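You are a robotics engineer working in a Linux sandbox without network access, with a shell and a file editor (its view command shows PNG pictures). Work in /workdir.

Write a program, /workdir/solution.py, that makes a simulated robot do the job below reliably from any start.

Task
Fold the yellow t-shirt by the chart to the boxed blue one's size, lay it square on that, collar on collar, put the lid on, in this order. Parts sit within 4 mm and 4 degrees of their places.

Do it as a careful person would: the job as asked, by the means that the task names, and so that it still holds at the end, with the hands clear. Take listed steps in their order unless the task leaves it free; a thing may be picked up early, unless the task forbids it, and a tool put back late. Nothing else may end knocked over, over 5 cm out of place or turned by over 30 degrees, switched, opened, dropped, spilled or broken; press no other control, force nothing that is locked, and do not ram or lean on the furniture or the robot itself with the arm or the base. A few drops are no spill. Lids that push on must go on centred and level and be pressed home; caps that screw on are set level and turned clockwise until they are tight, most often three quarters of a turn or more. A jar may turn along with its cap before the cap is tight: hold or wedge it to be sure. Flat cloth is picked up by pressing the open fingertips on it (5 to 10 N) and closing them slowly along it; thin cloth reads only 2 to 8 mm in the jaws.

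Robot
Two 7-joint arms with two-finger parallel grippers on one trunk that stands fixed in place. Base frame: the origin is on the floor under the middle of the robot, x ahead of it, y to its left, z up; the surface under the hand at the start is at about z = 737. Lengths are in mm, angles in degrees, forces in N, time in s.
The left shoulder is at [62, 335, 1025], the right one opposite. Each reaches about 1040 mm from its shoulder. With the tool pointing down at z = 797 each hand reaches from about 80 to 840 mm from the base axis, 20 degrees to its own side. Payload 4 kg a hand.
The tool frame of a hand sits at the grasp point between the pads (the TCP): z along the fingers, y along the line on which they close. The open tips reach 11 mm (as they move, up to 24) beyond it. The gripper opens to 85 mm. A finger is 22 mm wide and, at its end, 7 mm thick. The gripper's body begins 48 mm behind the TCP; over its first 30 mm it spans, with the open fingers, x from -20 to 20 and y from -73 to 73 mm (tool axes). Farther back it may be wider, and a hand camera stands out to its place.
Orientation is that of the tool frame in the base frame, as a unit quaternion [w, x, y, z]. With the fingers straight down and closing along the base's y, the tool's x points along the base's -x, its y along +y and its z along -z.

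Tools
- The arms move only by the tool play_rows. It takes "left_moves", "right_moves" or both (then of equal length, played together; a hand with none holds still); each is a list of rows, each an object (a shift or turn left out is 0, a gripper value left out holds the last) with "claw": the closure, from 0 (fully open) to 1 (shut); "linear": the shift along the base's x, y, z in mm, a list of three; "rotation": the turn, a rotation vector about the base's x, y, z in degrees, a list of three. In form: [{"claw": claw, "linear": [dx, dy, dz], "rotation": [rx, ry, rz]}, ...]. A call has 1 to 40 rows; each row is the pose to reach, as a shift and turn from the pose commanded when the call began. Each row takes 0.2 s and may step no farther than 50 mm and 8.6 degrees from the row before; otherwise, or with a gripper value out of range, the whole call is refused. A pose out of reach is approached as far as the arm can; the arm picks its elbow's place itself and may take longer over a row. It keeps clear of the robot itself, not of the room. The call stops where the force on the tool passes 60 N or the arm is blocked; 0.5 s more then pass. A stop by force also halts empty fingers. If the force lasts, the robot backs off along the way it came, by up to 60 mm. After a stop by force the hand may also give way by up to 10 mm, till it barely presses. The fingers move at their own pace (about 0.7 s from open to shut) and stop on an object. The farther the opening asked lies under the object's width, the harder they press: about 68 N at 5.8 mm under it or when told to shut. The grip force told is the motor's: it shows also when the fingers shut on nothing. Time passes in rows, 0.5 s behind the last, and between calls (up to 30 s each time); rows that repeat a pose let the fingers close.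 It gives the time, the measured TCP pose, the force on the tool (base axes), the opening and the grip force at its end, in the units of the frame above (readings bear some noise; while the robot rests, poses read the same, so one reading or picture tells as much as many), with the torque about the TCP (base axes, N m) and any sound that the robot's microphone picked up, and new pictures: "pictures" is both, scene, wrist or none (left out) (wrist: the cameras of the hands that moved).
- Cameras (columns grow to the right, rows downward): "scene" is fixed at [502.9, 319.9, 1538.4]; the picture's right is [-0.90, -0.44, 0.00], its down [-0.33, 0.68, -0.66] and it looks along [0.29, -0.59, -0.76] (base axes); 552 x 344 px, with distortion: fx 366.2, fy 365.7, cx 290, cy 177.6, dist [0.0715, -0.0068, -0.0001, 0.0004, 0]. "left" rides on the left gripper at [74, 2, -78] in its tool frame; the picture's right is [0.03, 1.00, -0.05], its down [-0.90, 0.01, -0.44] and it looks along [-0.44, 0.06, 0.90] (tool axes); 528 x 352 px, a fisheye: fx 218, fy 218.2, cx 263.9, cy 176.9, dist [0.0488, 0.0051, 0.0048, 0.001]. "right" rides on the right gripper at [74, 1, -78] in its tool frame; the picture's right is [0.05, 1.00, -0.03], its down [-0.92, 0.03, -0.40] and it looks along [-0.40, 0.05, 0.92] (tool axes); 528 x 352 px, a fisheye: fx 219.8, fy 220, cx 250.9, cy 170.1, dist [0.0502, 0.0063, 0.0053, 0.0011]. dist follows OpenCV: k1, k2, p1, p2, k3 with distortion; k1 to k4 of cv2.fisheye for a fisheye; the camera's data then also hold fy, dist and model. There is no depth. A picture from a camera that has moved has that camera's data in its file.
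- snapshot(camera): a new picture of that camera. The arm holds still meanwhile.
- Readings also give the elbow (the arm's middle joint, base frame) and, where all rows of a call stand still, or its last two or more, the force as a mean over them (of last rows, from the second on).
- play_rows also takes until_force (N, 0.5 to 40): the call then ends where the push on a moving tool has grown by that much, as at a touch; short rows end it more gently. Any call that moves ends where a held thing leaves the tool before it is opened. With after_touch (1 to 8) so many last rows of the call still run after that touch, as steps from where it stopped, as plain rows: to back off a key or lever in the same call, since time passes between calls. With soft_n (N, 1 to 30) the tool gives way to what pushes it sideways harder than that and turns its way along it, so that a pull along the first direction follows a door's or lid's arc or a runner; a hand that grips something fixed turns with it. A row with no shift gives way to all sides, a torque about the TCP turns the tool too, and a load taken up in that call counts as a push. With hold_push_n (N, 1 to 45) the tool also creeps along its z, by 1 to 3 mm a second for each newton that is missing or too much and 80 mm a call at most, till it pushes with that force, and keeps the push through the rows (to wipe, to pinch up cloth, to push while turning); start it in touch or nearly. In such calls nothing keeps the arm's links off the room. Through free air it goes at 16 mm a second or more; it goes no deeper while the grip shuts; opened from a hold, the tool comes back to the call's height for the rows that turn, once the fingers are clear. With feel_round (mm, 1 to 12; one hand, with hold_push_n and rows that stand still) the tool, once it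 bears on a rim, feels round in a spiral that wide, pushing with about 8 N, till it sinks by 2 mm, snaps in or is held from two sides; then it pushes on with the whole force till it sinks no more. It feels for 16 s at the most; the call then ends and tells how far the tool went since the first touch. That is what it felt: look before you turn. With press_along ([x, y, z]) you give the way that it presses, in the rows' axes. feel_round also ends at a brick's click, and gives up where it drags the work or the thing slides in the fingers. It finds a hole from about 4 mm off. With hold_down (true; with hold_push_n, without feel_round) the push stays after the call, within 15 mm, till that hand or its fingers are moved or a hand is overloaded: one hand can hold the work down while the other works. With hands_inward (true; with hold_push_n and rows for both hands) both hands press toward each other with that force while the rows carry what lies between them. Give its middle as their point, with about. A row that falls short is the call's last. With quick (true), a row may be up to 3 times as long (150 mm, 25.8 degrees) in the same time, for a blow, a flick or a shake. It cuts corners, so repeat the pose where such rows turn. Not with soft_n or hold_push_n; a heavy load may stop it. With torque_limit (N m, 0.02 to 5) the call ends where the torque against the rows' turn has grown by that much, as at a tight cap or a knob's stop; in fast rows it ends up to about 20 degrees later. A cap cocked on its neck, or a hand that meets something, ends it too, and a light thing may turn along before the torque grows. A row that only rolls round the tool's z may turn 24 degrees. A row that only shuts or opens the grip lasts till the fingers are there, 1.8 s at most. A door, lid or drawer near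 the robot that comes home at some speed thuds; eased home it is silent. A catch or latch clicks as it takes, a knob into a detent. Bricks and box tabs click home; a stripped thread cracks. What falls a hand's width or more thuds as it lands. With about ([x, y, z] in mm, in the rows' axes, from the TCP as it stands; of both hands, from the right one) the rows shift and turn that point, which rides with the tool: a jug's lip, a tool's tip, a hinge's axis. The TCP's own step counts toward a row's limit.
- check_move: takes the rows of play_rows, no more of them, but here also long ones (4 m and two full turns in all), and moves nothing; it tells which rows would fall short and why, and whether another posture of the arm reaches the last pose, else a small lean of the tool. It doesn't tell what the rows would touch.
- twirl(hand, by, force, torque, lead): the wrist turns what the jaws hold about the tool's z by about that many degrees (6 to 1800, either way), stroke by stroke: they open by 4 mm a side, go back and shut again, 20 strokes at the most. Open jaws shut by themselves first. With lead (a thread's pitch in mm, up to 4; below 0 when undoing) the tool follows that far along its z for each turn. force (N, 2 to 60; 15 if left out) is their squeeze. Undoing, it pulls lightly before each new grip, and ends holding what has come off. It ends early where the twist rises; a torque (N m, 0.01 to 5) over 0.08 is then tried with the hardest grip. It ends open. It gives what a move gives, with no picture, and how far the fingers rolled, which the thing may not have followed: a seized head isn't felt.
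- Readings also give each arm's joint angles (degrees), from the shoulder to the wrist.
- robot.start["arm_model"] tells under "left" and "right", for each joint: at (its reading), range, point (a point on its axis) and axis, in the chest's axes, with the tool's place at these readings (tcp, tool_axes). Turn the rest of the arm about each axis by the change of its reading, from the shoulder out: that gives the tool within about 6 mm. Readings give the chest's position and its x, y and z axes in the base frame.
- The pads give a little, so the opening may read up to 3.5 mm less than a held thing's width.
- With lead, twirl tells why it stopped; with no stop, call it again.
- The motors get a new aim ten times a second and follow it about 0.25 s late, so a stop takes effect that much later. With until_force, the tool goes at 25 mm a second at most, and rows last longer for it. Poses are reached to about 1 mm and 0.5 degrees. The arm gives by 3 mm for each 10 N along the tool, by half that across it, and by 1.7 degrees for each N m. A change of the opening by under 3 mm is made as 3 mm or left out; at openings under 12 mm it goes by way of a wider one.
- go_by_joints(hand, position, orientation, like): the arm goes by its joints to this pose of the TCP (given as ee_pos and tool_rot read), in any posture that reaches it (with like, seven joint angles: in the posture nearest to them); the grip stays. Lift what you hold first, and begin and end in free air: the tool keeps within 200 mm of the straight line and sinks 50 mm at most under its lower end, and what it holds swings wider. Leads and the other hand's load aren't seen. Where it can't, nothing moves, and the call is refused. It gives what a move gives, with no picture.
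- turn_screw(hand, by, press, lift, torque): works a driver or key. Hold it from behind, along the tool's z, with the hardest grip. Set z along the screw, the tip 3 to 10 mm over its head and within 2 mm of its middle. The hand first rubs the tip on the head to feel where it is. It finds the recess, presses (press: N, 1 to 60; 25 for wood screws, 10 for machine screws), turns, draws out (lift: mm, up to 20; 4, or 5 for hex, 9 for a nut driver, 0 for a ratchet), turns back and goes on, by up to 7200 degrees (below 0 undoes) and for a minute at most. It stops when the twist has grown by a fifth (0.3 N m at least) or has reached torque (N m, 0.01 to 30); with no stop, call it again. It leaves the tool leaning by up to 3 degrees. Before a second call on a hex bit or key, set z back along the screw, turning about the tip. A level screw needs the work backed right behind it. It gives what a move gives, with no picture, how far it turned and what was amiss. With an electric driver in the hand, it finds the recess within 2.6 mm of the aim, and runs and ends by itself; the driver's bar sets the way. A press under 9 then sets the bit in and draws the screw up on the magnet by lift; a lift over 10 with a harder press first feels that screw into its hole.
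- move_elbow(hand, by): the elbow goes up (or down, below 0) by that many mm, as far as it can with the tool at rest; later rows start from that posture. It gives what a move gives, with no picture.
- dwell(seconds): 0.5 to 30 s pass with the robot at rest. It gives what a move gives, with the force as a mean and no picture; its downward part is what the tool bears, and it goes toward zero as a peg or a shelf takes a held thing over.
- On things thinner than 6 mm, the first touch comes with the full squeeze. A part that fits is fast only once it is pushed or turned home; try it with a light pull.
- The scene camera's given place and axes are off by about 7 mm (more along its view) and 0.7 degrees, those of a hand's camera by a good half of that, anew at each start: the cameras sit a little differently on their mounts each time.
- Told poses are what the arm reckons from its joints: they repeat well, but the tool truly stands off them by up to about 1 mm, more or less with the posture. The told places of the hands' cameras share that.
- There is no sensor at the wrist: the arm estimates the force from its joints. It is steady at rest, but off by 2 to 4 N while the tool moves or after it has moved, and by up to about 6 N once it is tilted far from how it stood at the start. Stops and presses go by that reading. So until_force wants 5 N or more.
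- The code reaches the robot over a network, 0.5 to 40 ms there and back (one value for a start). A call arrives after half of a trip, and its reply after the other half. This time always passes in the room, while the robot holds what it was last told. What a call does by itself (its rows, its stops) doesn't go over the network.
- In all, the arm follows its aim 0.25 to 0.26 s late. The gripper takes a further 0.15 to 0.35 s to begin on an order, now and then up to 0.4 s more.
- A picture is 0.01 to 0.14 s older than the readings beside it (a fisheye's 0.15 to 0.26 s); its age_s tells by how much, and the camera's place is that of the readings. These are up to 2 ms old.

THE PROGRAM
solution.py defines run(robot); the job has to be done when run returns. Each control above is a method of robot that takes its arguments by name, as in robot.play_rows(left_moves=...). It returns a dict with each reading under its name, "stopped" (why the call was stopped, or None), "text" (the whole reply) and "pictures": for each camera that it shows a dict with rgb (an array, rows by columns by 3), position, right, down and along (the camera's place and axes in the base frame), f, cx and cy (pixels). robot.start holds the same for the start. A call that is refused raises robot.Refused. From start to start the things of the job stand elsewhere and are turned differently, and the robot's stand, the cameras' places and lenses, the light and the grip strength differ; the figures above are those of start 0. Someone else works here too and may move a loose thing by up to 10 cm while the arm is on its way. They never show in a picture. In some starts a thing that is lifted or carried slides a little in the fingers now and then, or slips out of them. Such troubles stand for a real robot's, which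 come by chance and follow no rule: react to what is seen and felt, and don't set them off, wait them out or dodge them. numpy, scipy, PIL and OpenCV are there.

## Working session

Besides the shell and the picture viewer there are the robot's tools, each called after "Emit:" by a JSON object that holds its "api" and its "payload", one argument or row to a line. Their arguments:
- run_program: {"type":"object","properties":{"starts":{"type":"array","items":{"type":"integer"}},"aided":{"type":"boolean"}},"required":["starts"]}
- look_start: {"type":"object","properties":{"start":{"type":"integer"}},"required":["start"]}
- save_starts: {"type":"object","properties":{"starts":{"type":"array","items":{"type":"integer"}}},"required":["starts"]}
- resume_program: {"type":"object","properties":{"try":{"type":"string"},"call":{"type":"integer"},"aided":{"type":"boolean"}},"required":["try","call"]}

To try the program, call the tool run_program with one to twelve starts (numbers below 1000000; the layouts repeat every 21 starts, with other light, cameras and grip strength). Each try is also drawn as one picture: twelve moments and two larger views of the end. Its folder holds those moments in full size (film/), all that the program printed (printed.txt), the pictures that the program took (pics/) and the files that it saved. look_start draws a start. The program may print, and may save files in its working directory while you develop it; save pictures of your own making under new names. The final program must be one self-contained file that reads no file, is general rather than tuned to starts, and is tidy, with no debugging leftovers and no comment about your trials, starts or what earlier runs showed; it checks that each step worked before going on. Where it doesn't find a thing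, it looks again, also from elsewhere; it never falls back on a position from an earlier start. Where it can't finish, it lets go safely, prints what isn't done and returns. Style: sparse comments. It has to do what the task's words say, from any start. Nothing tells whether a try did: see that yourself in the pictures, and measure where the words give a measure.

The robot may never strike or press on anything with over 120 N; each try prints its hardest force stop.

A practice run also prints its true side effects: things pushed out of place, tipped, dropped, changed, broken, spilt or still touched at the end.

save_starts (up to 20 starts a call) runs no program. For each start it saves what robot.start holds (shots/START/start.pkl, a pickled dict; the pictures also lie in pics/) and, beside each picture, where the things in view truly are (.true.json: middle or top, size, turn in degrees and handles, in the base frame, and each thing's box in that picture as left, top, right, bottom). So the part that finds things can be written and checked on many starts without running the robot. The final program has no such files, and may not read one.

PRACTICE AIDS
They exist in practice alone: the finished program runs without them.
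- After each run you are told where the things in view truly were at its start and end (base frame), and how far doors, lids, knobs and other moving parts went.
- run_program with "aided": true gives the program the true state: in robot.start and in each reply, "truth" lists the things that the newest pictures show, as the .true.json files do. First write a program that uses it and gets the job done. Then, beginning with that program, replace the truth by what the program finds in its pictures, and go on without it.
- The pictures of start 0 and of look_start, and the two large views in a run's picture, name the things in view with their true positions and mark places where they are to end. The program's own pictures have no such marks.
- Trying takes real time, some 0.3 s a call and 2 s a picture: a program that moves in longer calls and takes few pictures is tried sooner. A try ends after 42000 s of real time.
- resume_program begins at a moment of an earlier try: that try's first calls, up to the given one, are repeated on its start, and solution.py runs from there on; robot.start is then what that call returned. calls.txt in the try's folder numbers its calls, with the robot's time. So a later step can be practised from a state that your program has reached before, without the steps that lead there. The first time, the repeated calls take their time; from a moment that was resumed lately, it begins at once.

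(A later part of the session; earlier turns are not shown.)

Emit:
{"api": "save_starts", "payload": {
  "starts": [20,21,22,23,24,25,26,27,28,29,30,31,32,33,34,35,36,37,38,39]
}}

```text
shots/20: start.pkl, pics/000_scene.true.json, pics/000_right.true.json, pics/000_left.true.json
shots/21: start.pkl, pics/000_scene.true.json, pics/000_right.true.json, pics/000_left.true.json
shots/22: start.pkl, pics/000_scene.true.json, pics/000_right.true.json, pics/000_left.true.json
shots/23: start.pkl, pics/000_scene.true.json, pics/000_right.true.json, pics/000_left.true.json
shots/24: start.pkl, pics/000_scene.true.json, pics/000_right.true.json, pics/000_left.true.json
shots/25: start.pkl, pics/000_scene.true.json, pics/000_right.true.json, pics/000_left.true.json
shots/26: start.pkl, pics/000_scene.true.json, pics/000_right.true.json, pics/000_left.true.json
shots/27: start.pkl, pics/000_scene.true.json, pics/000_right.true.json, pics/000_left.true.json
shots/28: start.pkl, pics/000_scene.true.json, pics/000_right.true.json, pics/000_left.true.json
shots/29: start.pkl, pics/000_scene.true.json, pics/000_right.true.json, pics/000_left.true.json
shots/30: start.pkl, pics/000_scene.true.json, pics/000_right.true.json, pics/000_left.true.json
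shots/31: start.pkl, pics/000_scene.true.json, pics/000_right.true.json, pics/000_left.true.json
shots/32: start.pkl, pics/000_scene.true.json, pics/000_right.true.json, pics/000_left.true.json
shots/33: start.pkl, pics/000_scene.true.json, pics/000_right.true.json, pics/000_left.true.json
shots/34: start.pkl, pics/000_scene.true.json, pics/000_right.true.json, pics/000_left.true.json
shots/35: start.pkl, pics/000_scene.true.json, pics/000_right.true.json, pics/000_left.true.json
shots/36: start.pkl, pics/000_scene.true.json, pics/000_right.true.json, pics/000_left.true.json
shots/37: start.pkl, pics/000_scene.true.json, pics/000_right.true.json, pics/000_left.true.json
shots/38: start.pkl, pics/000_scene.true.json, pics/000_right.true.json, pics/000_left.true.json
shots/39: start.pkl, pics/000_scene.true.json, pics/000_right.true.json, pics/000_left.true.json
```

```bash
cd /workdir; mkdir -p dev; cat > dev/geo.py <<'EOF'
import numpy as np, cv2, json, pickle, glob, os
from PIL import Image
def project(cam, P):
    d = np.asarray(P, float) - np.asarray(cam['position'])
    x, y, z = d @ np.asarray(cam['right']), d @ np.asarray(cam['down']), d @ np.asarray(cam['along'])
    k = cam['dist']
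    if cam['model'] == 'fisheye':
        r = np.hypot(x, y) + 1e-9
        t = np.arctan2(r, z); t2 = t*t
        s = t*(1+t2*(k[0]+t2*(k[1]+t2*(k[2]+t2*k[3]))))/r
        u, v = x*s, y*s
    else:
        z = np.maximum(z, 1e-3); x, y = x/z, y/z
        r2 = np.minimum(x*x+y*y, 4)
        s = 1+r2*(k[0]+r2*(k[1]+r2*k[4]))
        u = x*s+2*k[2]*x*y+k[3]*(r2+2*x*x); v = y*s+k[2]*(r2+2*y*y)+2*k[3]*x*y
    return np.stack([cam['f']*u+cam['cx'], cam['fy']*v+cam['cy']], -1)
def ortho(cam, c, z, half=(300,300), res=1.0, ang=0):
    """up = direction ang (deg) ; left = +90"""
    a=np.radians(ang); f=np.array([np.cos(a),np.sin(a)]); l=np.array([-f[1],f[0]])
    r=np.arange(half[0],-half[0],-res); q=np.arange(half[1],-half[1],-res)
    R,Q=np.meshgrid(r,q,indexing='ij')
    P=np.dstack([c[0]+R*f[0]+Q*l[0],c[1]+R*f[1]+Q*l[1],np.full(R.shape,z)])
    uv=project(cam,P).astype(np.float32)
    return cv2.remap(cam['rgb'],uv[...,0],uv[...,1],cv2.INTER_CUBIC)
def load(png):
    c=json.load(open(png[:-4]+'.json')); c['rgb']=np.array(Image.open(png).convert('RGB'))
    for k in ('position','right','down','along','dist'): c[k]=np.array(c[k])
    return c
def truth(i):
    T={}
    for c in ['scene','left','right']:
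        for t in json.load(open(f'/workdir/shots/{i}/pics/000_{c}.true.json'))['things']: T[t['name'].split()[0]]=t
    return T
def start(i): return pickle.load(open(f'/workdir/shots/{i}/start.pkl','rb'))
def sheet(ims,n,path,labels=None):
    h=max(i.shape[0] for i in ims); w=max(i.shape[1] for i in ims)
    S=np.zeros((h*((len(ims)+n-1)//n),w*n,3),np.uint8)
    for k,i in enumerate(ims):
        if i.ndim==2: i=np.dstack([i]*3)
        S[h*(k//n):h*(k//n)+i.shape[0],w*(k%n):w*(k%n)+i.shape[1]]=i
        if labels: cv2.putText(S,str(labels[k]),(w*(k%n)+4,h*(k//n)+16),0,0.55,(255,60,60),2)
    Image.fromarray(S).save(path)
EOF
cd dev; python3 -c "
from geo import *
ims=[]
for i in range(40):
    T=truth(i);d=start(i);y=T['yellow']
    print(i,list(T),y['lies_open'],y['centre'],y['top_z'],T['white']['foot_top_z'][0] if 'white' in T else None, end=' | ')
    if 'baby' in T: print(T['baby']['centre'],T['baby']['yaw'],T['baby']['size'],end='')
    print()
    ims.append(ortho(d['pictures']['left'],y['centre'],y['neck'][2],(270,270),2.4))
sheet(ims,7,'../tmp/a.png',list(range(40)))
"
```

```text
0 ['yellow', 'white', 'folded', 'baby'] 1.0 [732.0, 55.0, 740.0] 757.0 737.0 | [661.0, -269.0, 757.0] -94.0 [206.0, 231.0, 41.0]
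1 ['yellow', 'white', 'folded', 'baby'] 0.94 [722.0, -58.0, 745.0] 768.0 742.0 | [595.0, -372.0, 761.0] -101.0 [200.0, 224.0, 40.0]
2 ['yellow', 'white'] 0.96 [742.0, 72.0, 738.0] 771.0 734.0 | 
3 ['yellow', 'white', 'folded', 'baby'] 1.0 [650.0, -269.0, 737.0] 743.0 735.0 | [418.0, -563.0, 755.0] -113.0 [198.0, 222.0, 39.0]
4 ['yellow', 'white'] 1.0 [687.0, 188.0, 749.0] 773.0 747.0 | 
5 ['yellow', 'white', 'folded', 'baby'] 0.93 [719.0, 60.0, 735.0] 759.0 731.0 | [679.0, -297.0, 750.0] -106.0 [196.0, 220.0, 39.0]
6 ['yellow', 'white'] 0.95 [718.0, 85.0, 746.0] 772.0 742.0 | 
7 ['yellow', 'white', 'folded', 'baby'] 0.96 [641.0, -327.0, 747.0] 770.0 743.0 | [397.0, -583.0, 764.0] -127.0 [211.0, 237.0, 42.0]
8 ['yellow', 'white', 'folded', 'baby'] 1.0 [706.0, 47.0, 733.0] 739.0 730.0 | [665.0, -305.0, 751.0] -98.0 [208.0, 234.0, 41.0]
9 ['yellow', 'white', 'folded', 'baby'] 1.0 [713.0, -17.0, 751.0] 767.0 749.0 | [626.0, -374.0, 769.0] -89.0 [206.0, 231.0, 41.0]
10 ['yellow', 'white', 'folded', 'baby'] 0.97 [702.0, 106.0, 737.0] 767.0 734.0 | [648.0, -236.0, 754.0] -89.0 [209.0, 234.0, 41.0]
11 ['yellow', 'white', 'folded', 'baby'] 0.97 [671.0, -281.0, 743.0] 769.0 739.0 | [438.0, -544.0, 758.0] -131.0 [196.0, 220.0, 39.0]
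12 ['yellow', 'white'] 1.0 [737.0, 105.0, 752.0] 758.0 749.0 | 
13 ['yellow', 'white', 'folded', 'baby'] 1.0 [733.0, -98.0, 749.0] 774.0 745.0 | [659.0, -457.0, 765.0] -99.0 [198.0, 222.0, 39.0]
14 ['yellow', 'white'] 1.0 [706.0, 53.0, 740.0] 746.0 737.0 | 
15 ['yellow', 'white'] 0.98 [705.0, 144.0, 735.0] 758.0 731.0 | 
16 ['yellow', 'white', 'folded', 'baby'] 1.0 [703.0, 24.0, 740.0] 756.0 738.0 | [618.0, -315.0, 758.0] -105.0 [200.0, 224.0, 40.0]
17 ['yellow', 'white', 'folded', 'baby'] 1.0 [732.0, -78.0, 751.0] 782.0 748.0 | [591.0, -412.0, 768.0] -114.0 [206.0, 231.0, 41.0]
18 ['yellow', 'white', 'folded', 'baby'] 0.92 [727.0, -62.0, 749.0] 771.0 745.0 | [569.0, -365.0, 765.0] -106.0 [204.0, 229.0, 40.0]
19 ['yellow', 'white'] 1.0 [638.0, -296.0, 738.0] 744.0 736.0 | 
20 ['yellow', 'white', 'folded', 'baby'] 0.92 [643.0, -275.0, 751.0] 772.0 748.0 | [458.0, -555.0, 768.0] -121.0 [204.0, 229.0, 40.0]
21 ['yellow', 'white', 'folded', 'baby'] 1.0 [732.0, 55.0, 740.0] 757.0 737.0 | [661.0, -269.0, 757.0] -94.0 [206.0, 231.0, 41.0]
22 ['yellow', 'white', 'folded', 'baby'] 0.94 [722.0, -58.0, 745.0] 768.0 742.0 | [595.0, -372.0, 761.0] -101.0 [200.0, 224.0, 40.0]
23 ['yellow', 'white'] 0.96 [742.0, 72.0, 738.0] 771.0 734.0 | 
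24 ['yellow', 'white', 'folded', 'baby'] 1.0 [650.0, -269.0, 737.0] 743.0 735.0 | [417.0, -563.0, 755.0] -113.0 [198.0, 222.0, 39.0]
25 ['yellow', 'white', 'folded', 'baby'] 1.0 [687.0, 188.0, 749.0] 773.0 747.0 | [750.0, -182.0, 767.0] -95.0 [204.0, 229.0, 40.0]
26 ['yellow', 'white', 'folded', 'baby'] 0.93 [719.0, 60.0, 735.0] 759.0 731.0 | [679.0, -297.0, 750.0] -106.0 [196.0, 220.0, 39.0]
27 ['yellow', 'white'] 0.95 [718.0, 85.0, 746.0] 772.0 742.0 | 
28 ['yellow', 'white', 'folded', 'baby'] 0.96 [641.0, -326.0, 747.0] 770.0 743.0 | [397.0, -583.0, 764.0] -127.0 [211.0, 237.0, 42.0]
29 ['yellow', 'white', 'folded', 'baby'] 1.0 [706.0, 47.0, 733.0] 739.0 730.0 | [665.0, -305.0, 751.0] -98.0 [208.0, 234.0, 41.0]
30 ['yellow', 'white', 'folded', 'baby'] 1.0 [713.0, -17.0, 751.0] 767.0 749.0 | [626.0, -374.0, 769.0] -89.0 [206.0, 231.0, 41.0]
31 ['yellow', 'white', 'folded', 'baby'] 0.97 [702.0, 106.0, 737.0] 767.0 734.0 | [648.0, -236.0, 754.0] -89.0 [209.0, 234.0, 41.0]
32 ['yellow', 'white', 'folded', 'baby'] 0.97 [671.0, -281.0, 743.0] 769.0 739.0 | [438.0, -544.0, 758.0] -131.0 [196.0, 220.0, 39.0]
33 ['yellow', 'white', 'folded', 'baby'] 1.0 [737.0, 105.0, 752.0] 758.0 749.0 | [753.0, -243.0, 770.0] -86.0 [212.0, 238.0, 42.0]
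34 ['yellow', 'white', 'folded', 'baby'] 1.0 [733.0, -98.0, 749.0] 774.0 745.0 | [659.0, -457.0, 765.0] -99.0 [198.0, 222.0, 39.0]
35 ['yellow', 'white', 'folded', 'baby'] 1.0 [706.0, 53.0, 740.0] 746.0 737.0 | [643.0, -332.0, 757.0] -58.0 [202.0, 227.0, 40.0]
36 ['yellow', 'white'] 0.98 [705.0, 144.0, 735.0] 758.0 731.0 | 
37 ['yellow', 'white', 'folded', 'baby'] 1.0 [703.0, 24.0, 740.0] 756.0 738.0 | [618.0, -314.0, 758.0] -105.0 [200.0, 224.0, 40.0]
38 ['yellow', 'white', 'folded', 'baby'] 1.0 [732.0, -78.0, 751.0] 782.0 748.0 | [591.0, -412.0, 768.0] -114.0 [206.0, 231.0, 41.0]
39 ['yellow', 'white', 'folded', 'baby'] 0.92 [727.0, -61.0, 749.0] 771.0 745.0 | [569.0, -365.0, 765.0] -106.0 [204.0, 229.0, 40.0]
```

View /workdir/tmp/a.png

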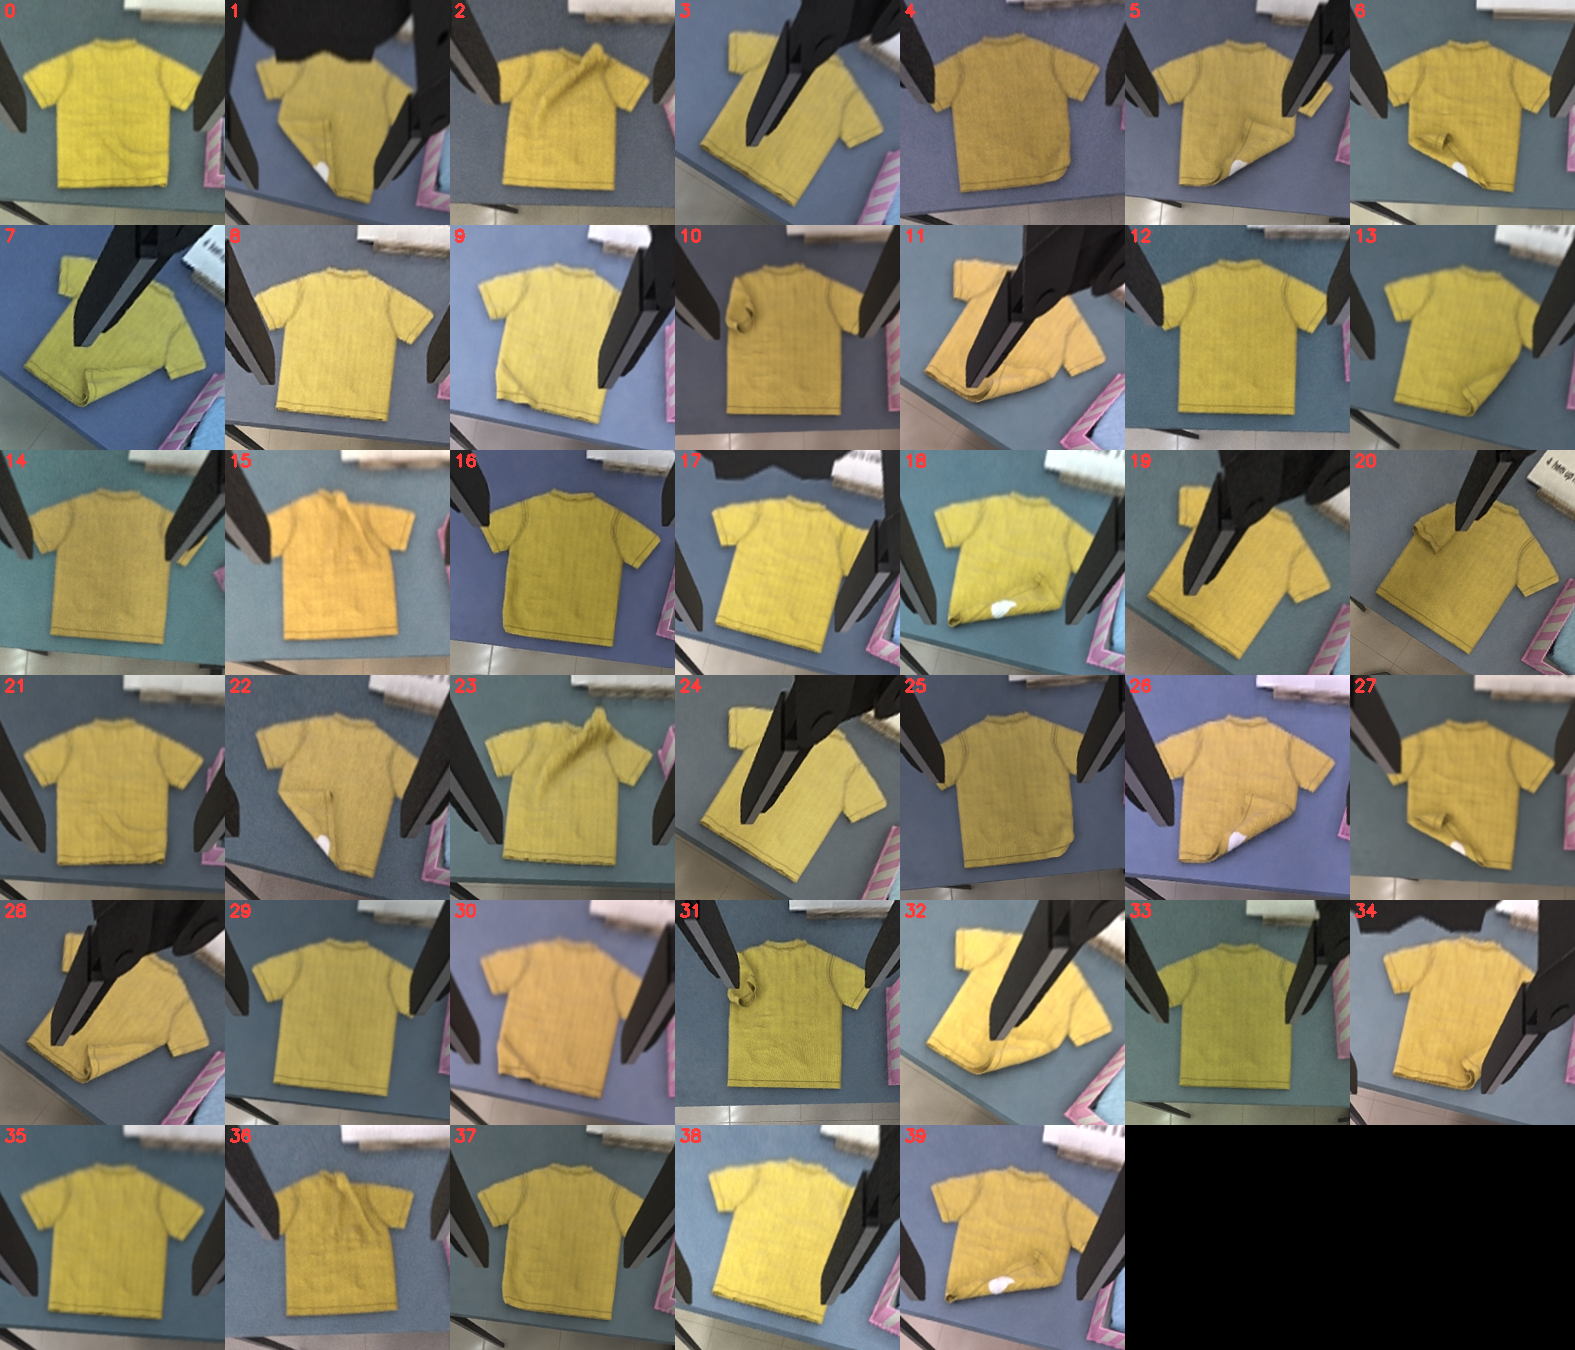

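```bash
cd /workdir; cat > dev/lib0.py <<'EOF'
import time
import numpy as np
import cv2
from scipy.spatial.transform import Rotation as Rot

UP = np.array([0.0, 0.0, 1.0])
HANDS = ("left", "right")
SHOULDER = {"left": np.array([60.0, 330.0, 1025.0]), "right": np.array([60.0, -330.0, 1025.0])}

def unit(v):
    v = np.asarray(v, float)
    return v / np.linalg.norm(v)

def heading(deg):
    return np.array([np.cos(np.radians(deg)), np.sin(np.radians(deg)), 0.0])

def azimuth(v):
    return np.degrees(np.arctan2(v[1], v[0]))

def wrap(a, period=360.0):
    return (a + period / 2) % period - period / 2

def at(p, z):
    return np.array([p[0], p[1], z], float)

def tool(yaw, pitch=0.0, roll=0.0):
    """Fingers down, camera toward yaw; pitch swings the tips toward yaw, roll toward yaw + 90."""
    return Rot.from_euler("ZXY", [yaw, roll, -pitch], degrees=True) * Rot.from_euler("x", 180, degrees=True)

class Bot:
    def __init__(self, robot):
        self.robot = robot
        self.now = robot.start
        self.t0 = time.time()
    def pos(self, h): return np.array(self.now[h + "_ee_pos"], float)
    def rot(self, h): return Rot.from_quat(np.roll(self.now[h + "_tool_rot"], -1))
    def force(self, h): return np.array(self.now[h + "_ft_force"], float)
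    def joints(self, h): return np.array(self.now[h + "_joint angles"], float)
    def opening(self, h): return self.now[h + "_opening"]
    def yaw(self, h):
        y = self.rot(h).apply([0, 1, 0])
        return azimuth(y) + 90
    def take(self, r):
        self.now = {**self.now, **r}
        return r
    def log(self, tag, hands=HANDS):
        print(f"[{time.time()-self.t0:.0f}s t={self.now['t']:.1f}] {tag} stop={self.now['stopped']}")
        for h in hands:
            print("    ", h, self.pos(h), "F", self.force(h), "open", self.opening(h), self.now[h+"_gripper_force"], "q", self.joints(h).round().astype(int))
    def move(self, step=45.0, turn=8.0, tag="", **kw):
        """Each hand: list of (pos, rot[, claw]) waypoints."""
        paths = {h: kw.pop(h) for h in HANDS if h in kw}
        last = {h: (self.pos(h), self.rot(h)) for h in paths}
        rows = {h: [] for h in paths}
        for k in range(max(map(len, paths.values()))):
            goal = {h: p[min(k, len(p) - 1)] for h, p in paths.items()}
            goal = {h: (last[h][0] if g[0] is None else np.asarray(g[0], float), last[h][1] if g[1] is None else g[1], *g[2:]) for h, g in goal.items()}
            spin = {h: (goal[h][1] * last[h][1].inv()).as_rotvec() for h in paths}
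            n = int(np.ceil(max(max(np.linalg.norm(goal[h][0] - last[h][0]) / step, np.degrees(np.linalg.norm(spin[h])) / turn, 0.5) for h in paths)))
            for h in paths:
                for s in np.arange(1, n + 1) / n:
                    rows[h].append((last[h][0] + s * (goal[h][0] - last[h][0]), Rot.from_rotvec(s * spin[h]) * last[h][1], *goal[h][2:]))
                last[h] = goal[h]
        base = {h: (self.pos(h), self.rot(h)) for h in paths}
        total = len(next(iter(rows.values())))
        pictures = kw.pop("pictures", None)
        for i in range(0, total, 40):
            args = dict(kw)
            if pictures and i + 40 >= total: args["pictures"] = pictures
            for h in paths:
                args[h + "_moves"] = [dict(linear=(r[0] - base[h][0]).tolist(), rotation=(r[1] * base[h][1].inv()).as_rotvec(degrees=True).tolist(), **({"claw": float(r[2])} if len(r) > 2 else {})) for r in rows[h][i:i + 40]]
                base[h] = rows[h][i:i + 40][-1]
            r = self.take(self.robot.play_rows(**args))
            if r["stopped"]: break
        self.log(tag + " miss " + str({h: round(float(np.linalg.norm(self.pos(h) - last[h][0])), 1) for h in paths}), paths)
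        return r
    def face_out(self, goals, **kw):
        """Swing the cameras outward by the way that unwinds the wrists."""
        paths = {}
        for h, (p, yaw, pitch) in goals.items():
            p0, y0 = self.pos(h), self.yaw(h)
            y0 = y0 + 360 * round((azimuth(p0 - SHOULDER[h]) + (-1 if h == "left" else 1) * self.joints(h)[6] - y0) / 360)
            paths[h] = [(p0 + s * (np.array(p) - p0), tool(y0 + s * (yaw - y0), s * pitch)) for s in (1 / 3, 2 / 3, 1)]
        return self.move(**paths, **kw)
    def truth(self):
        return {t["name"].split()[0]: t for t in self.now.get("truth", [])}
EOF
cat > dev/e1.py <<'EOF'

def run(robot):
    b = Bot(robot)
    T = b.truth(); y = T["yellow"]; print(T)
    tz = T["white"]["foot_top_z"][0]
    r = b.face_out({"left": ([660, 105, tz + 250], 0, 12), "right": ([660, -260, tz + 200], 0, 12)}, pictures="both", tag="view")
    print(r["text"])
    # right side fold: right hand sleeve, left hand hem
    pl = np.array([585, -8, tz + 30]); pr = np.array([800, -70, tz + 30])
    b.move(left=[(pl + [0, 0, 60], tool(0, 0), 0.4), (pl, tool(0, 0))], right=[(pr + [0, 0, 100], tool(0, 20), 0.4), (pr, tool(0, 20))], pictures="both", tag="above")
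    r = b.move(left=[(pl - [0, 0, 30], None)], until_force=6, tag="touch"); print(r["text"])
    r = b.move(right=[(pr - [0, 0, 30], None)], until_force=6, tag="touch")
    rows = [(None, None, 0.4)] * 3 + [(None, None, c) for c in np.linspace(0.45, 1, 10)] + [(None, None, 1)] * 2
    r = b.move(left=rows, right=rows, hold_push_n=8, pictures="both", tag="pinch"); print(r["text"])
    b.move(left=[(b.pos("left") + [0, 15, 35], None)], right=[(b.pos("right") + [0, 35, 80], None)], step=20, pictures="both", tag="lift")
    print(b.truth().get("yellow"))
EOF
cat dev/lib0.py dev/e1.py > solution.py
```

```text
(no output)
```

Emit:
{"api": "run_program", "payload": {
  "starts": [12],
  "aided": true
}}

```text
start 12: the program ran to its end; ended at 48 s after 6 calls; force stops 0; side effects: baby tee is still touched; picture: runs/004_start12/film.png
truly, at the start (base frame, mm): yellow baby t-shirt middle [737.0, 105.0, 752.0], its own corners (two of the hem, then the upper outer ends) [[552.0, -26.0, 752.0], [559.0, 243.0, 754.0], [830.0, 312.0, 753.0], [820.0, -107.0, 753.0]], the middle of its top edge [898.0, 101.0, 751.0], 100% lying open; white bow lid middle [736.0, -530.0, 803.0], turned -76.0 degrees
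truly, at the end (base frame, mm): yellow baby t-shirt middle [737.0, 90.0, 764.0], its own corners (two of the hem, then the upper outer ends) [[559.0, 6.0, 787.0], [559.0, 220.0, 753.0], [830.0, 288.0, 753.0], [817.0, -44.0, 818.0]], the middle of its top edge [897.0, 77.0, 751.0], 89% lying open; white bow lid middle [736.0, -530.0, 803.0], turned -76.0 degrees; folded blue baby t-shirt middle [751.0, -244.0, 766.0]; baby gift box middle [753.0, -243.0, 770.0], turned -86.0 degrees
 51.2
right_gripper_force: 0.0
right_joint angles: [14.8, 70.3, -25.1, 42.2, 38.2, 54.5, -38.6]
right_elbow: [443.9, -235.0, 1169.1]
left joints allow a turn about the tool's z of: [230.0, -170.0]
chest position: [0.1, -0.1, 1024.9]
chest axes: [[1.0, 0.0, 0.0], [0.0, 1.0, 0.0], [0.0, 0.0, 1.0]]
stopped in row 1 (left hand): the force on the tool changed by as much as was asked; the commanded pose now lies on the row's line, as far along as the tool got
[21s t=10.3] touch miss {'right': 26.8} stop=stopped in row 1 (right hand): the force on the tool changed by as much as was asked; the commanded pose now lies on the row's line, as far along as the tool got
     right [800.4 -69.4 775.8] F [ 0.9 -0.7  3.6] open 51.2 0.6 q [ 15  71 -25  42  38  54 -38]
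[269s t=46.0] pinch miss {'left': 3.5, 'right': 3.3} stop=None
     left [587.7  -7.5 775.9] F [0.3 1.9 7.8] open 4.0 12.4 q [ 39  58  14  64 -14  59 -24]
     right [802.1 -69.  778.6] F [-0.4 -1.9  8. ] open 3.6 15.8 q [ 15  70 -24  42  38  54 -39]
t: 46.0
left_ee_pos: [587.7, -7.5, 775.9]
left_tool_rot: [0.001, 1.0, 0.003, 0.004]
left_ft_force: [0.3, 1.9, 7.8]
left_mean force: [-0.97, 2.25, 7.96]
left_moment: [0.04, -0.06, 0.16]
left_opening: 4.0
left_gripper_force: 12.4
left_joint angles: [38.9, 58.1, 14.1, 64.0, -13.8, 59.0, -24.5]
left_elbow: [342.0, 108.9, 1246.0]
right_ee_pos: [802.1, -69.0, 778.6]
right_tool_rot: [-0.003, 0.984, -0.003, 0.181]
right_ft_force: [-0.4, -1.9, 8.0]
right_mean force: [0.51, -1.37, 8.69]
right_moment: [0.04, 0.21, -0.16]
right_opening: 3.6
right_gripper_force: 15.8
right_joint angles: [14.9, 70.3, -24.4, 42.4, 37.5, 53.5, -38.6]
right_elbow: [443.9, -234.0, 1168.9]
left joints allow a turn about the tool's z of: [230.0, -170.0]
right joints allow a turn about the tool's z of: [150.0, -220.0]
chest position: [-0.2, -0.1, 1024.9]
chest axes: [[1.0, 0.0, 0.0004], [0.0, 1.0, 0.0], [-0.0004, 0.0, 1.0]]
[284s t=47.7] lift miss {'left': 6.5, 'right': 7.1} stop=None
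     left [585.9   7.3 804.7] F [0.5 0.3 0.3] open 4.0 12.5 q [ 38  55  14  65 -13  61 -24]
     right [800.7 -34.4 851.6] F [-0.5 -1.5  0.5] open 3.6 15.7 q [ 19  69 -25  31  35  65 -36]
{'name': 'yellow baby t-shirt', 'centre': [737.0, 90.0, 764.0], 'corners': [[821.0, 296.0, 753.0], [559.0, 220.0, 753.0], [560.0, 0.0, 792.0], [909.0, 30.0, 751.0]], 'top_z': 846.0, 'own_corners': [[559.0, 6.0, 787.0], [559.0, 220.0, 753.0], [830.0, 288.0, 753.0], [817.0, -44.0, 818.0]], 'lies_open': 0.89, 'neck': [897.0, 77.0, 751.0]}
```

```bash
cd /workdir; cat runs/004_start12/calls.txt; grep -A2 '^\[' runs/004_start12/printed.txt | head -20; ls runs/004_start12/*; cat > dev/pics.py <<'EOF'
import sys,glob
sys.path.insert(0,'/workdir/dev')
from geo import *
run=sorted(glob.glob(f'/workdir/runs/{sys.argv[1]}*'))[-1]
fs=sorted(glob.glob(run+'/pics/*.png'))
if len(sys.argv)>2: 
    import re
    fs=[f for f in fs if re.search(sys.argv[2],os.path.basename(f))]
sheet([np.array(Image.open(f).convert('RGB')) for f in fs],3,'/workdir/tmp/a.png',[os.path.basename(f) for f in fs])
EOF
python3 dev/pics.py 004 '^(?!000)'
```

```text
1 5.3 s play_rows
2 7.8 s play_rows
3 9.1 s play_rows
4 10.3 s play_rows
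5 46.0 s play_rows
6 47.7 s play_rows
[4s t=5.3] view miss {'left': 0.9, 'right': 0.4} stop=None
     left [659.9 104.7 998.2] F [-1.2  0.7 -0.4] open 85.2 0.0 q [ 32  40  20  59 -10  71 -15]
     right [ 660.2 -260.3  948.9] F [-1.3 -0.7  2.7] open 85.2 0.1 q [-11  41 -36  74  29  62 -27]
--
[8s t=7.8] above miss {'left': 0.8, 'right': 0.4} stop=None
     left [585.6  -7.7 779.5] F [-1.2  0.6  0.9] open 51.2 0.0 q [ 39  58  14  64 -14  60 -24]
     right [799.6 -70.1 779.1] F [0.9 0.  1.2] open 51.2 0.1 q [ 15  70 -25  42  38  55 -39]
[14s t=9.1] touch miss {'left': 24.0} stop=stopped in row 1 (left hand): the force on the tool changed by as much as was asked; the commanded pose now lies on the row's line, as far along as the tool got
     left [585.7  -8.2 773. ] F [-2.2  1.4  1.8] open 51.2 0.2 q [ 39  58  14  64 -14  59 -24]
t: 9.1
--
[21s t=10.3] touch miss {'right': 26.8} stop=stopped in row 1 (right hand): the force on the tool changed by as much as was asked; the commanded pose now lies on the row's line, as far along as the tool got
     right [800.4 -69.4 775.8] F [ 0.9 -0.7  3.6] open 51.2 0.6 q [ 15  71 -25  42  38  54 -38]
[269s t=46.0] pinch miss {'left': 3.5, 'right': 3.3} stop=None
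     left [587.7  -7.5 775.9] F [0.3 1.9 7.8] open 4.0 12.4 q [ 39  58  14  64 -14  59 -24]
     right [802.1 -69.  778.6] F [-0.4 -1.9  8. ] open 3.6 15.8 q [ 15  70 -24  42  38  54 -39]
--
[284s t=47.7] lift miss {'left': 6.5, 'right': 7.1} stop=None
     left [585.9   7.3 804.7] F [0.5 0.3 0.3] open 4.0 12.5 q [ 38  55  14  65 -13  61 -24]
     right [800.7 -34.4 851.6] F [-0.5 -1.5  0.5] open 3.6 15.7 q [ 19  69 -25  31  35  65 -36]
runs/004_start12/calls.txt
runs/004_start12/film.png
runs/004_start12/printed.txt
runs/004_start12/solution.py

runs/004_start12/film:
00_0s.png
01_0s.png
02_5s.png
03_5s.png
04_8s.png
05_8s.png
06_46s.png
07_46s.png
08_48s.png
09_48s.png
10_48s.png
11_48s.png

runs/004_start12/pics:
000_left.json
000_left.png
000_right.json
000_right.png
000_scene.json
000_scene.png
001_left.json
001_left.png
001_right.json
001_right.png
001_scene.json
001_scene.png
002_left.json
002_left.png
002_right.json
002_right.png
002_scene.json
002_scene.png
005_left.json
005_left.png
005_right.json
005_right.png
005_scene.json
005_scene.png
006_left.json
006_left.png
006_right.json
006_right.png
006_scene.json
006_scene.png
```

View /workdir/runs/004_start12/film.png

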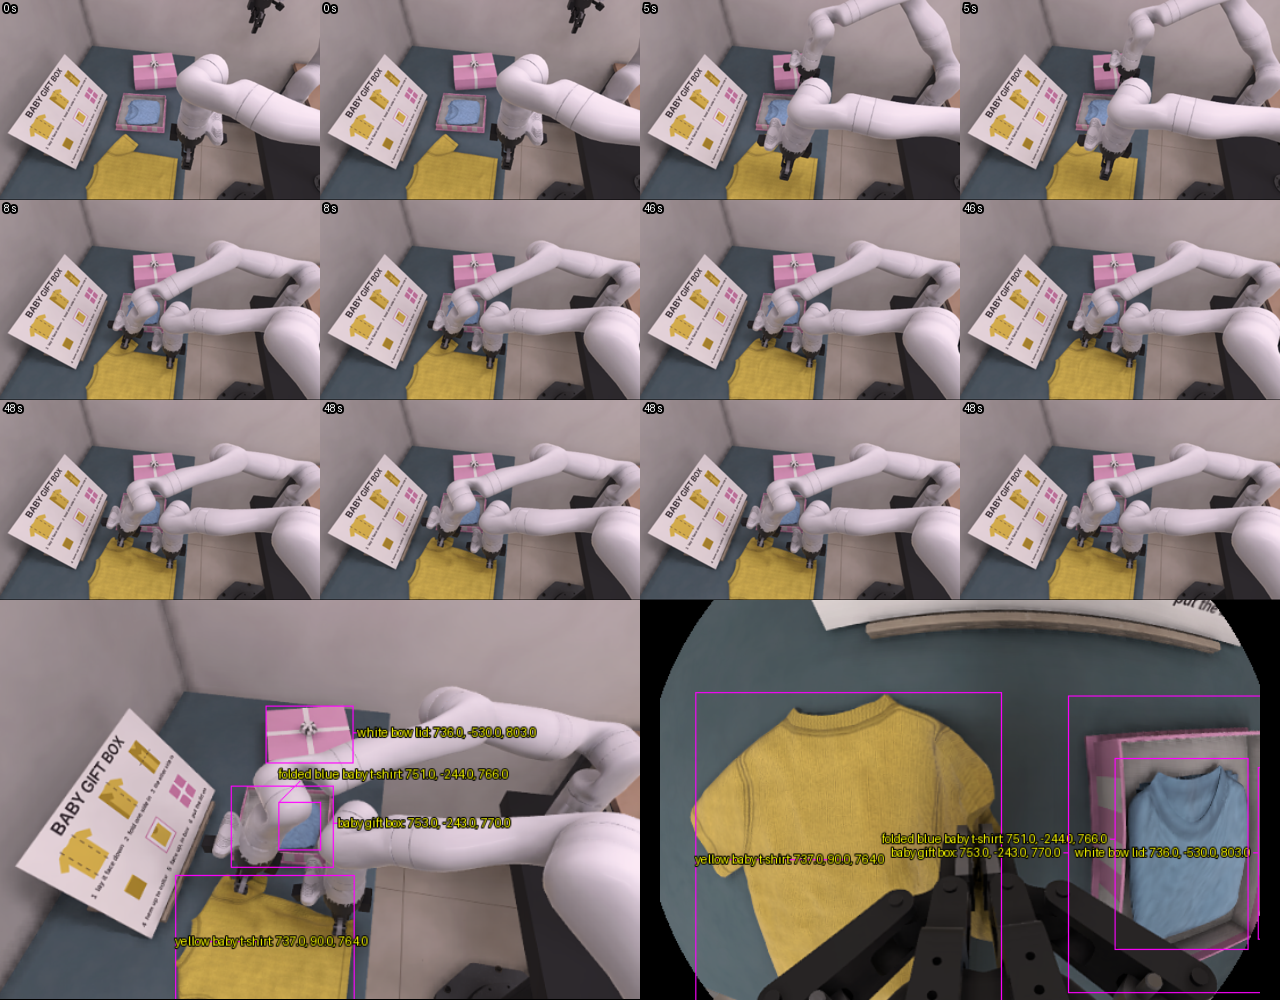

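View /workdir/tmp/a.png

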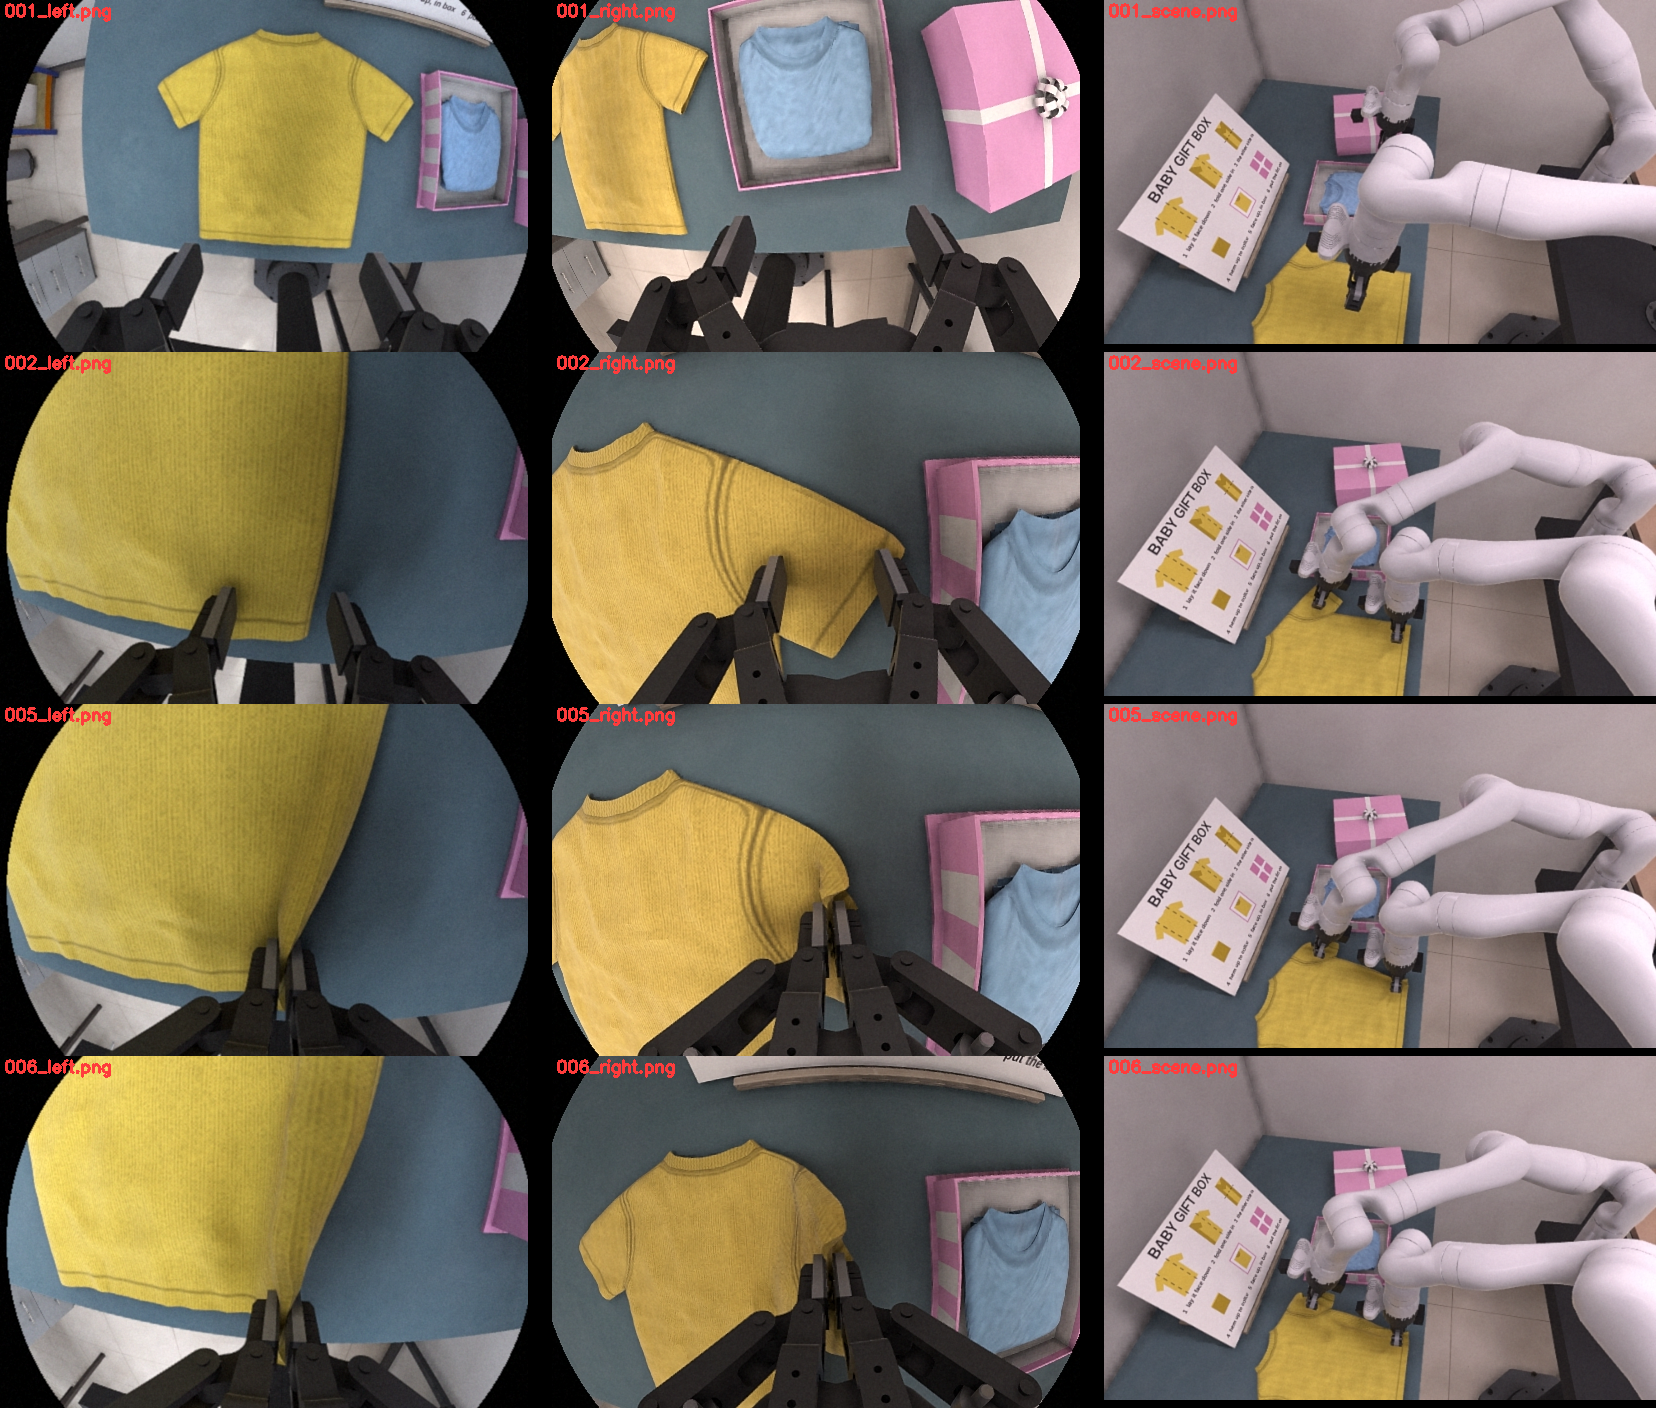

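```bash
cd /workdir/dev; cat >> geo.py <<'EOF'
def grid(im,res,step=50):
    im=im.copy(); h,w=im.shape[:2]
    for k in range(-20,21):
        for j in range(-20,21):
            cv2.drawMarker(im,(int(w/2+k*step/res),int(h/2+j*step/res)),(255,0,0) if k or j else (0,0,0),cv2.MARKER_CROSS,7,1)
    return im
EOF
python3 -c "
from geo import *
L=load('../runs/004_start12/pics/001_left.png');R=load('../runs/004_start12/pics/001_right.png')
a=grid(ortho(L,[728,105],752,(200,230),0.55,-1.3),0.55)
b=grid(ortho(R,[753,-243],768,(130,130),0.36,4),0.36,25)
sheet([a,b],2,'../tmp/a.png')
"
```

```text
(no output)
```

View /workdir/tmp/a.png

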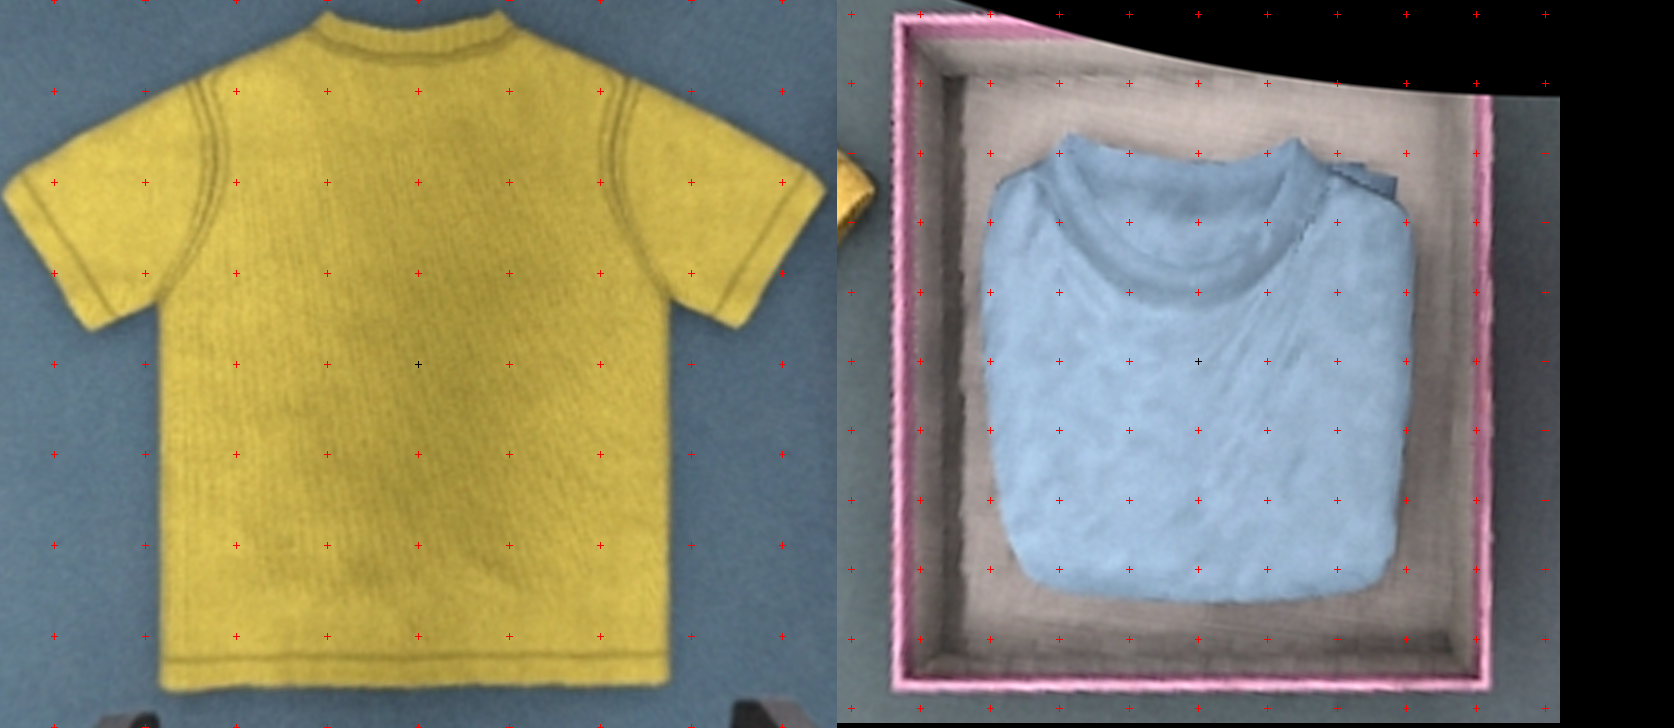

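```bash
cd /workdir; python3 - <<'EOF'
s=open('dev/lib0.py').read()
s=s.replace("        self.t0 = time.time()\n","        self.t0 = time.time()\n        self.aim = {}\n        self.sync()\n    def sync(self, hands=HANDS):\n        for h in hands: self.aim[h] = (self.pos(h), self.rot(h))\n")
s=s.replace("last = {h: (self.pos(h), self.rot(h)) for h in paths}","last = {h: self.aim[h] for h in paths}")
s=s.replace("base = {h: (self.pos(h), self.rot(h)) for h in paths}","base = {h: self.aim[h] for h in paths}")
s=s.replace("            if r[\"stopped\"]: break\n","            if r[\"stopped\"]: break\n        for h in paths:\n            self.aim[h] = last[h][:2]\n            if r['stopped'] or np.linalg.norm(self.pos(h) - last[h][0]) > 12:\n                self.sync([h]); print(r['text'].split('chest axes')[1])\n")
s+='''
def claw(o): return float(np.clip(1 - o / 85.0, 0, 1))
def tip_reach(o): return np.sqrt(57.0 ** 2 - (o / 2 - 6) ** 2) - 32.7
def tip_pose(p, z, R, o=0.0):
    """TCP pose that puts the fingertips' middle over p and their lowest edge at z."""
    x, y, d = R.as_matrix().T
    return at(p, z + 11 * abs(x[2]) + (o / 2 + 7) * abs(y[2])) - d * tip_reach(o), R
def need_pitch(h, p, z, yaw, roll=0, least=0, reach=700):
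    for pitch in range(least, 70, 2):
        R = tool(yaw, pitch, roll)
        if np.linalg.norm(at(p, z) - R.apply([0, 0, 334]) - SHOULDER[h]) < reach: break
    return pitch
def look(b, h, p, z, yaw=0, pitch=12, **kw):
    b.move(**{h: [(at(p, z), tool(yaw, pitch), 0), (None, None), (None, None)]}, pictures="both", tag="look", **kw)
    print(b.truth().get("yellow"))
'''
open('dev/lib0.py','w').write(s)
EOF
cat > dev/e2.py <<'EOF'

def side_fold(b, O, yaw, s, tz, far, near, half=75):
    U, V = heading(yaw), heading(yaw + 90) * s
    P = lambda u, v: O + u * U + v * V
    o = 36
    spec = {far: (268, 192), near: (28, 114)}
    pit = {h: max(need_pitch(h, P(u, v), tz, yaw), need_pitch(h, P(u, 2 * half - v), tz, yaw)) for h, (u, v) in spec.items()}
    print(pit)
    g = {h: P(u, v + o / 2) for h, (u, v) in spec.items()}
    R = {h: tool(yaw, pit[h]) for h in spec}
    b.move(**{h: [(*tip_pose(g[h], tz + 90, R[h], o), claw(o)), tip_pose(g[h], tz + 15, R[h], o)] for h in spec}, tag="above")
    b.move(**{h: [tip_pose(g[h], tz + 5, R[h], o), tip_pose(g[h], tz, R[h], o)] for h in spec}, tag="press")
    b.move(**{h: [(*tip_pose(g[h] - V * 0.6 * k, tz, R[h], o * (1 - k / 4)), claw(o * (1 - k / 4))) for k in range(1, 5)] + [(None, None)] * 2 for h in spec}, tag="pinch", pictures="wrist")
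    O = O + V * (o / 2 - 4)
    def arc(h, a):
        u, v = spec[h]; d = v - half + 4
        roll = s * 35 * a / 180 if h == near else 0
        return tip_pose(P(u, half - 4 + d * np.cos(np.radians(a))), tz + 0.75 * d * np.sin(np.radians(a)) + 10 * a / 180, tool(yaw, pit[h], roll))
    b.move(**{h: [arc(h, a) for a in range(15, 91, 15)] for h in spec}, tag="up", pictures="both")
    b.move(**{h: [arc(h, a) for a in range(105, 181, 15)] for h in spec}, tag="over", pictures="both")
    b.move(**{h: [(b.aim[h][0] - V * 3 + UP * 3, None, claw(30)), (b.aim[h][0] - V * 6 + UP * 6, None), (b.aim[h][0] - V * 12 + UP * 9, None), (b.aim[h][0] - V * 25 + UP * 14, None), (b.aim[h][0] - V * 40 + UP * 40, None), (b.aim[h][0] - V * 40 + UP * 100, None)] for h in spec}, tag="release", pictures="both")
    return O

def run(robot):
    b = Bot(robot)
    T = b.truth(); y = T["yellow"]
    tz = T["white"]["foot_top_z"][0]
    b.face_out({"left": ([660, 250, tz + 200], 0, 12), "right": ([560, -60, tz + 200], 0, 0)}, tag="view")
    O = np.array([550., 108.5, 0]); yaw = -1.3
    O = side_fold(b, O, yaw, 1, tz, "left", "right")
    b.move(right=[([560, -160, tz + 200], tool(0, 0))])
    look(b, "left", [660, 105], tz + 230)
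    b.move(left=[([560, 160, tz + 200], tool(0, 0))])
    O = side_fold(b, O, yaw, -1, tz, "right", "left")
    b.move(left=[([560, 300, tz + 200], tool(0, 0))], right=[([660, -160, tz + 200], tool(0, 0))])
    look(b, "left", [660, 105], tz + 230)
EOF
cat dev/lib0.py dev/e2.py > solution.py
```

```text
(no output)
```

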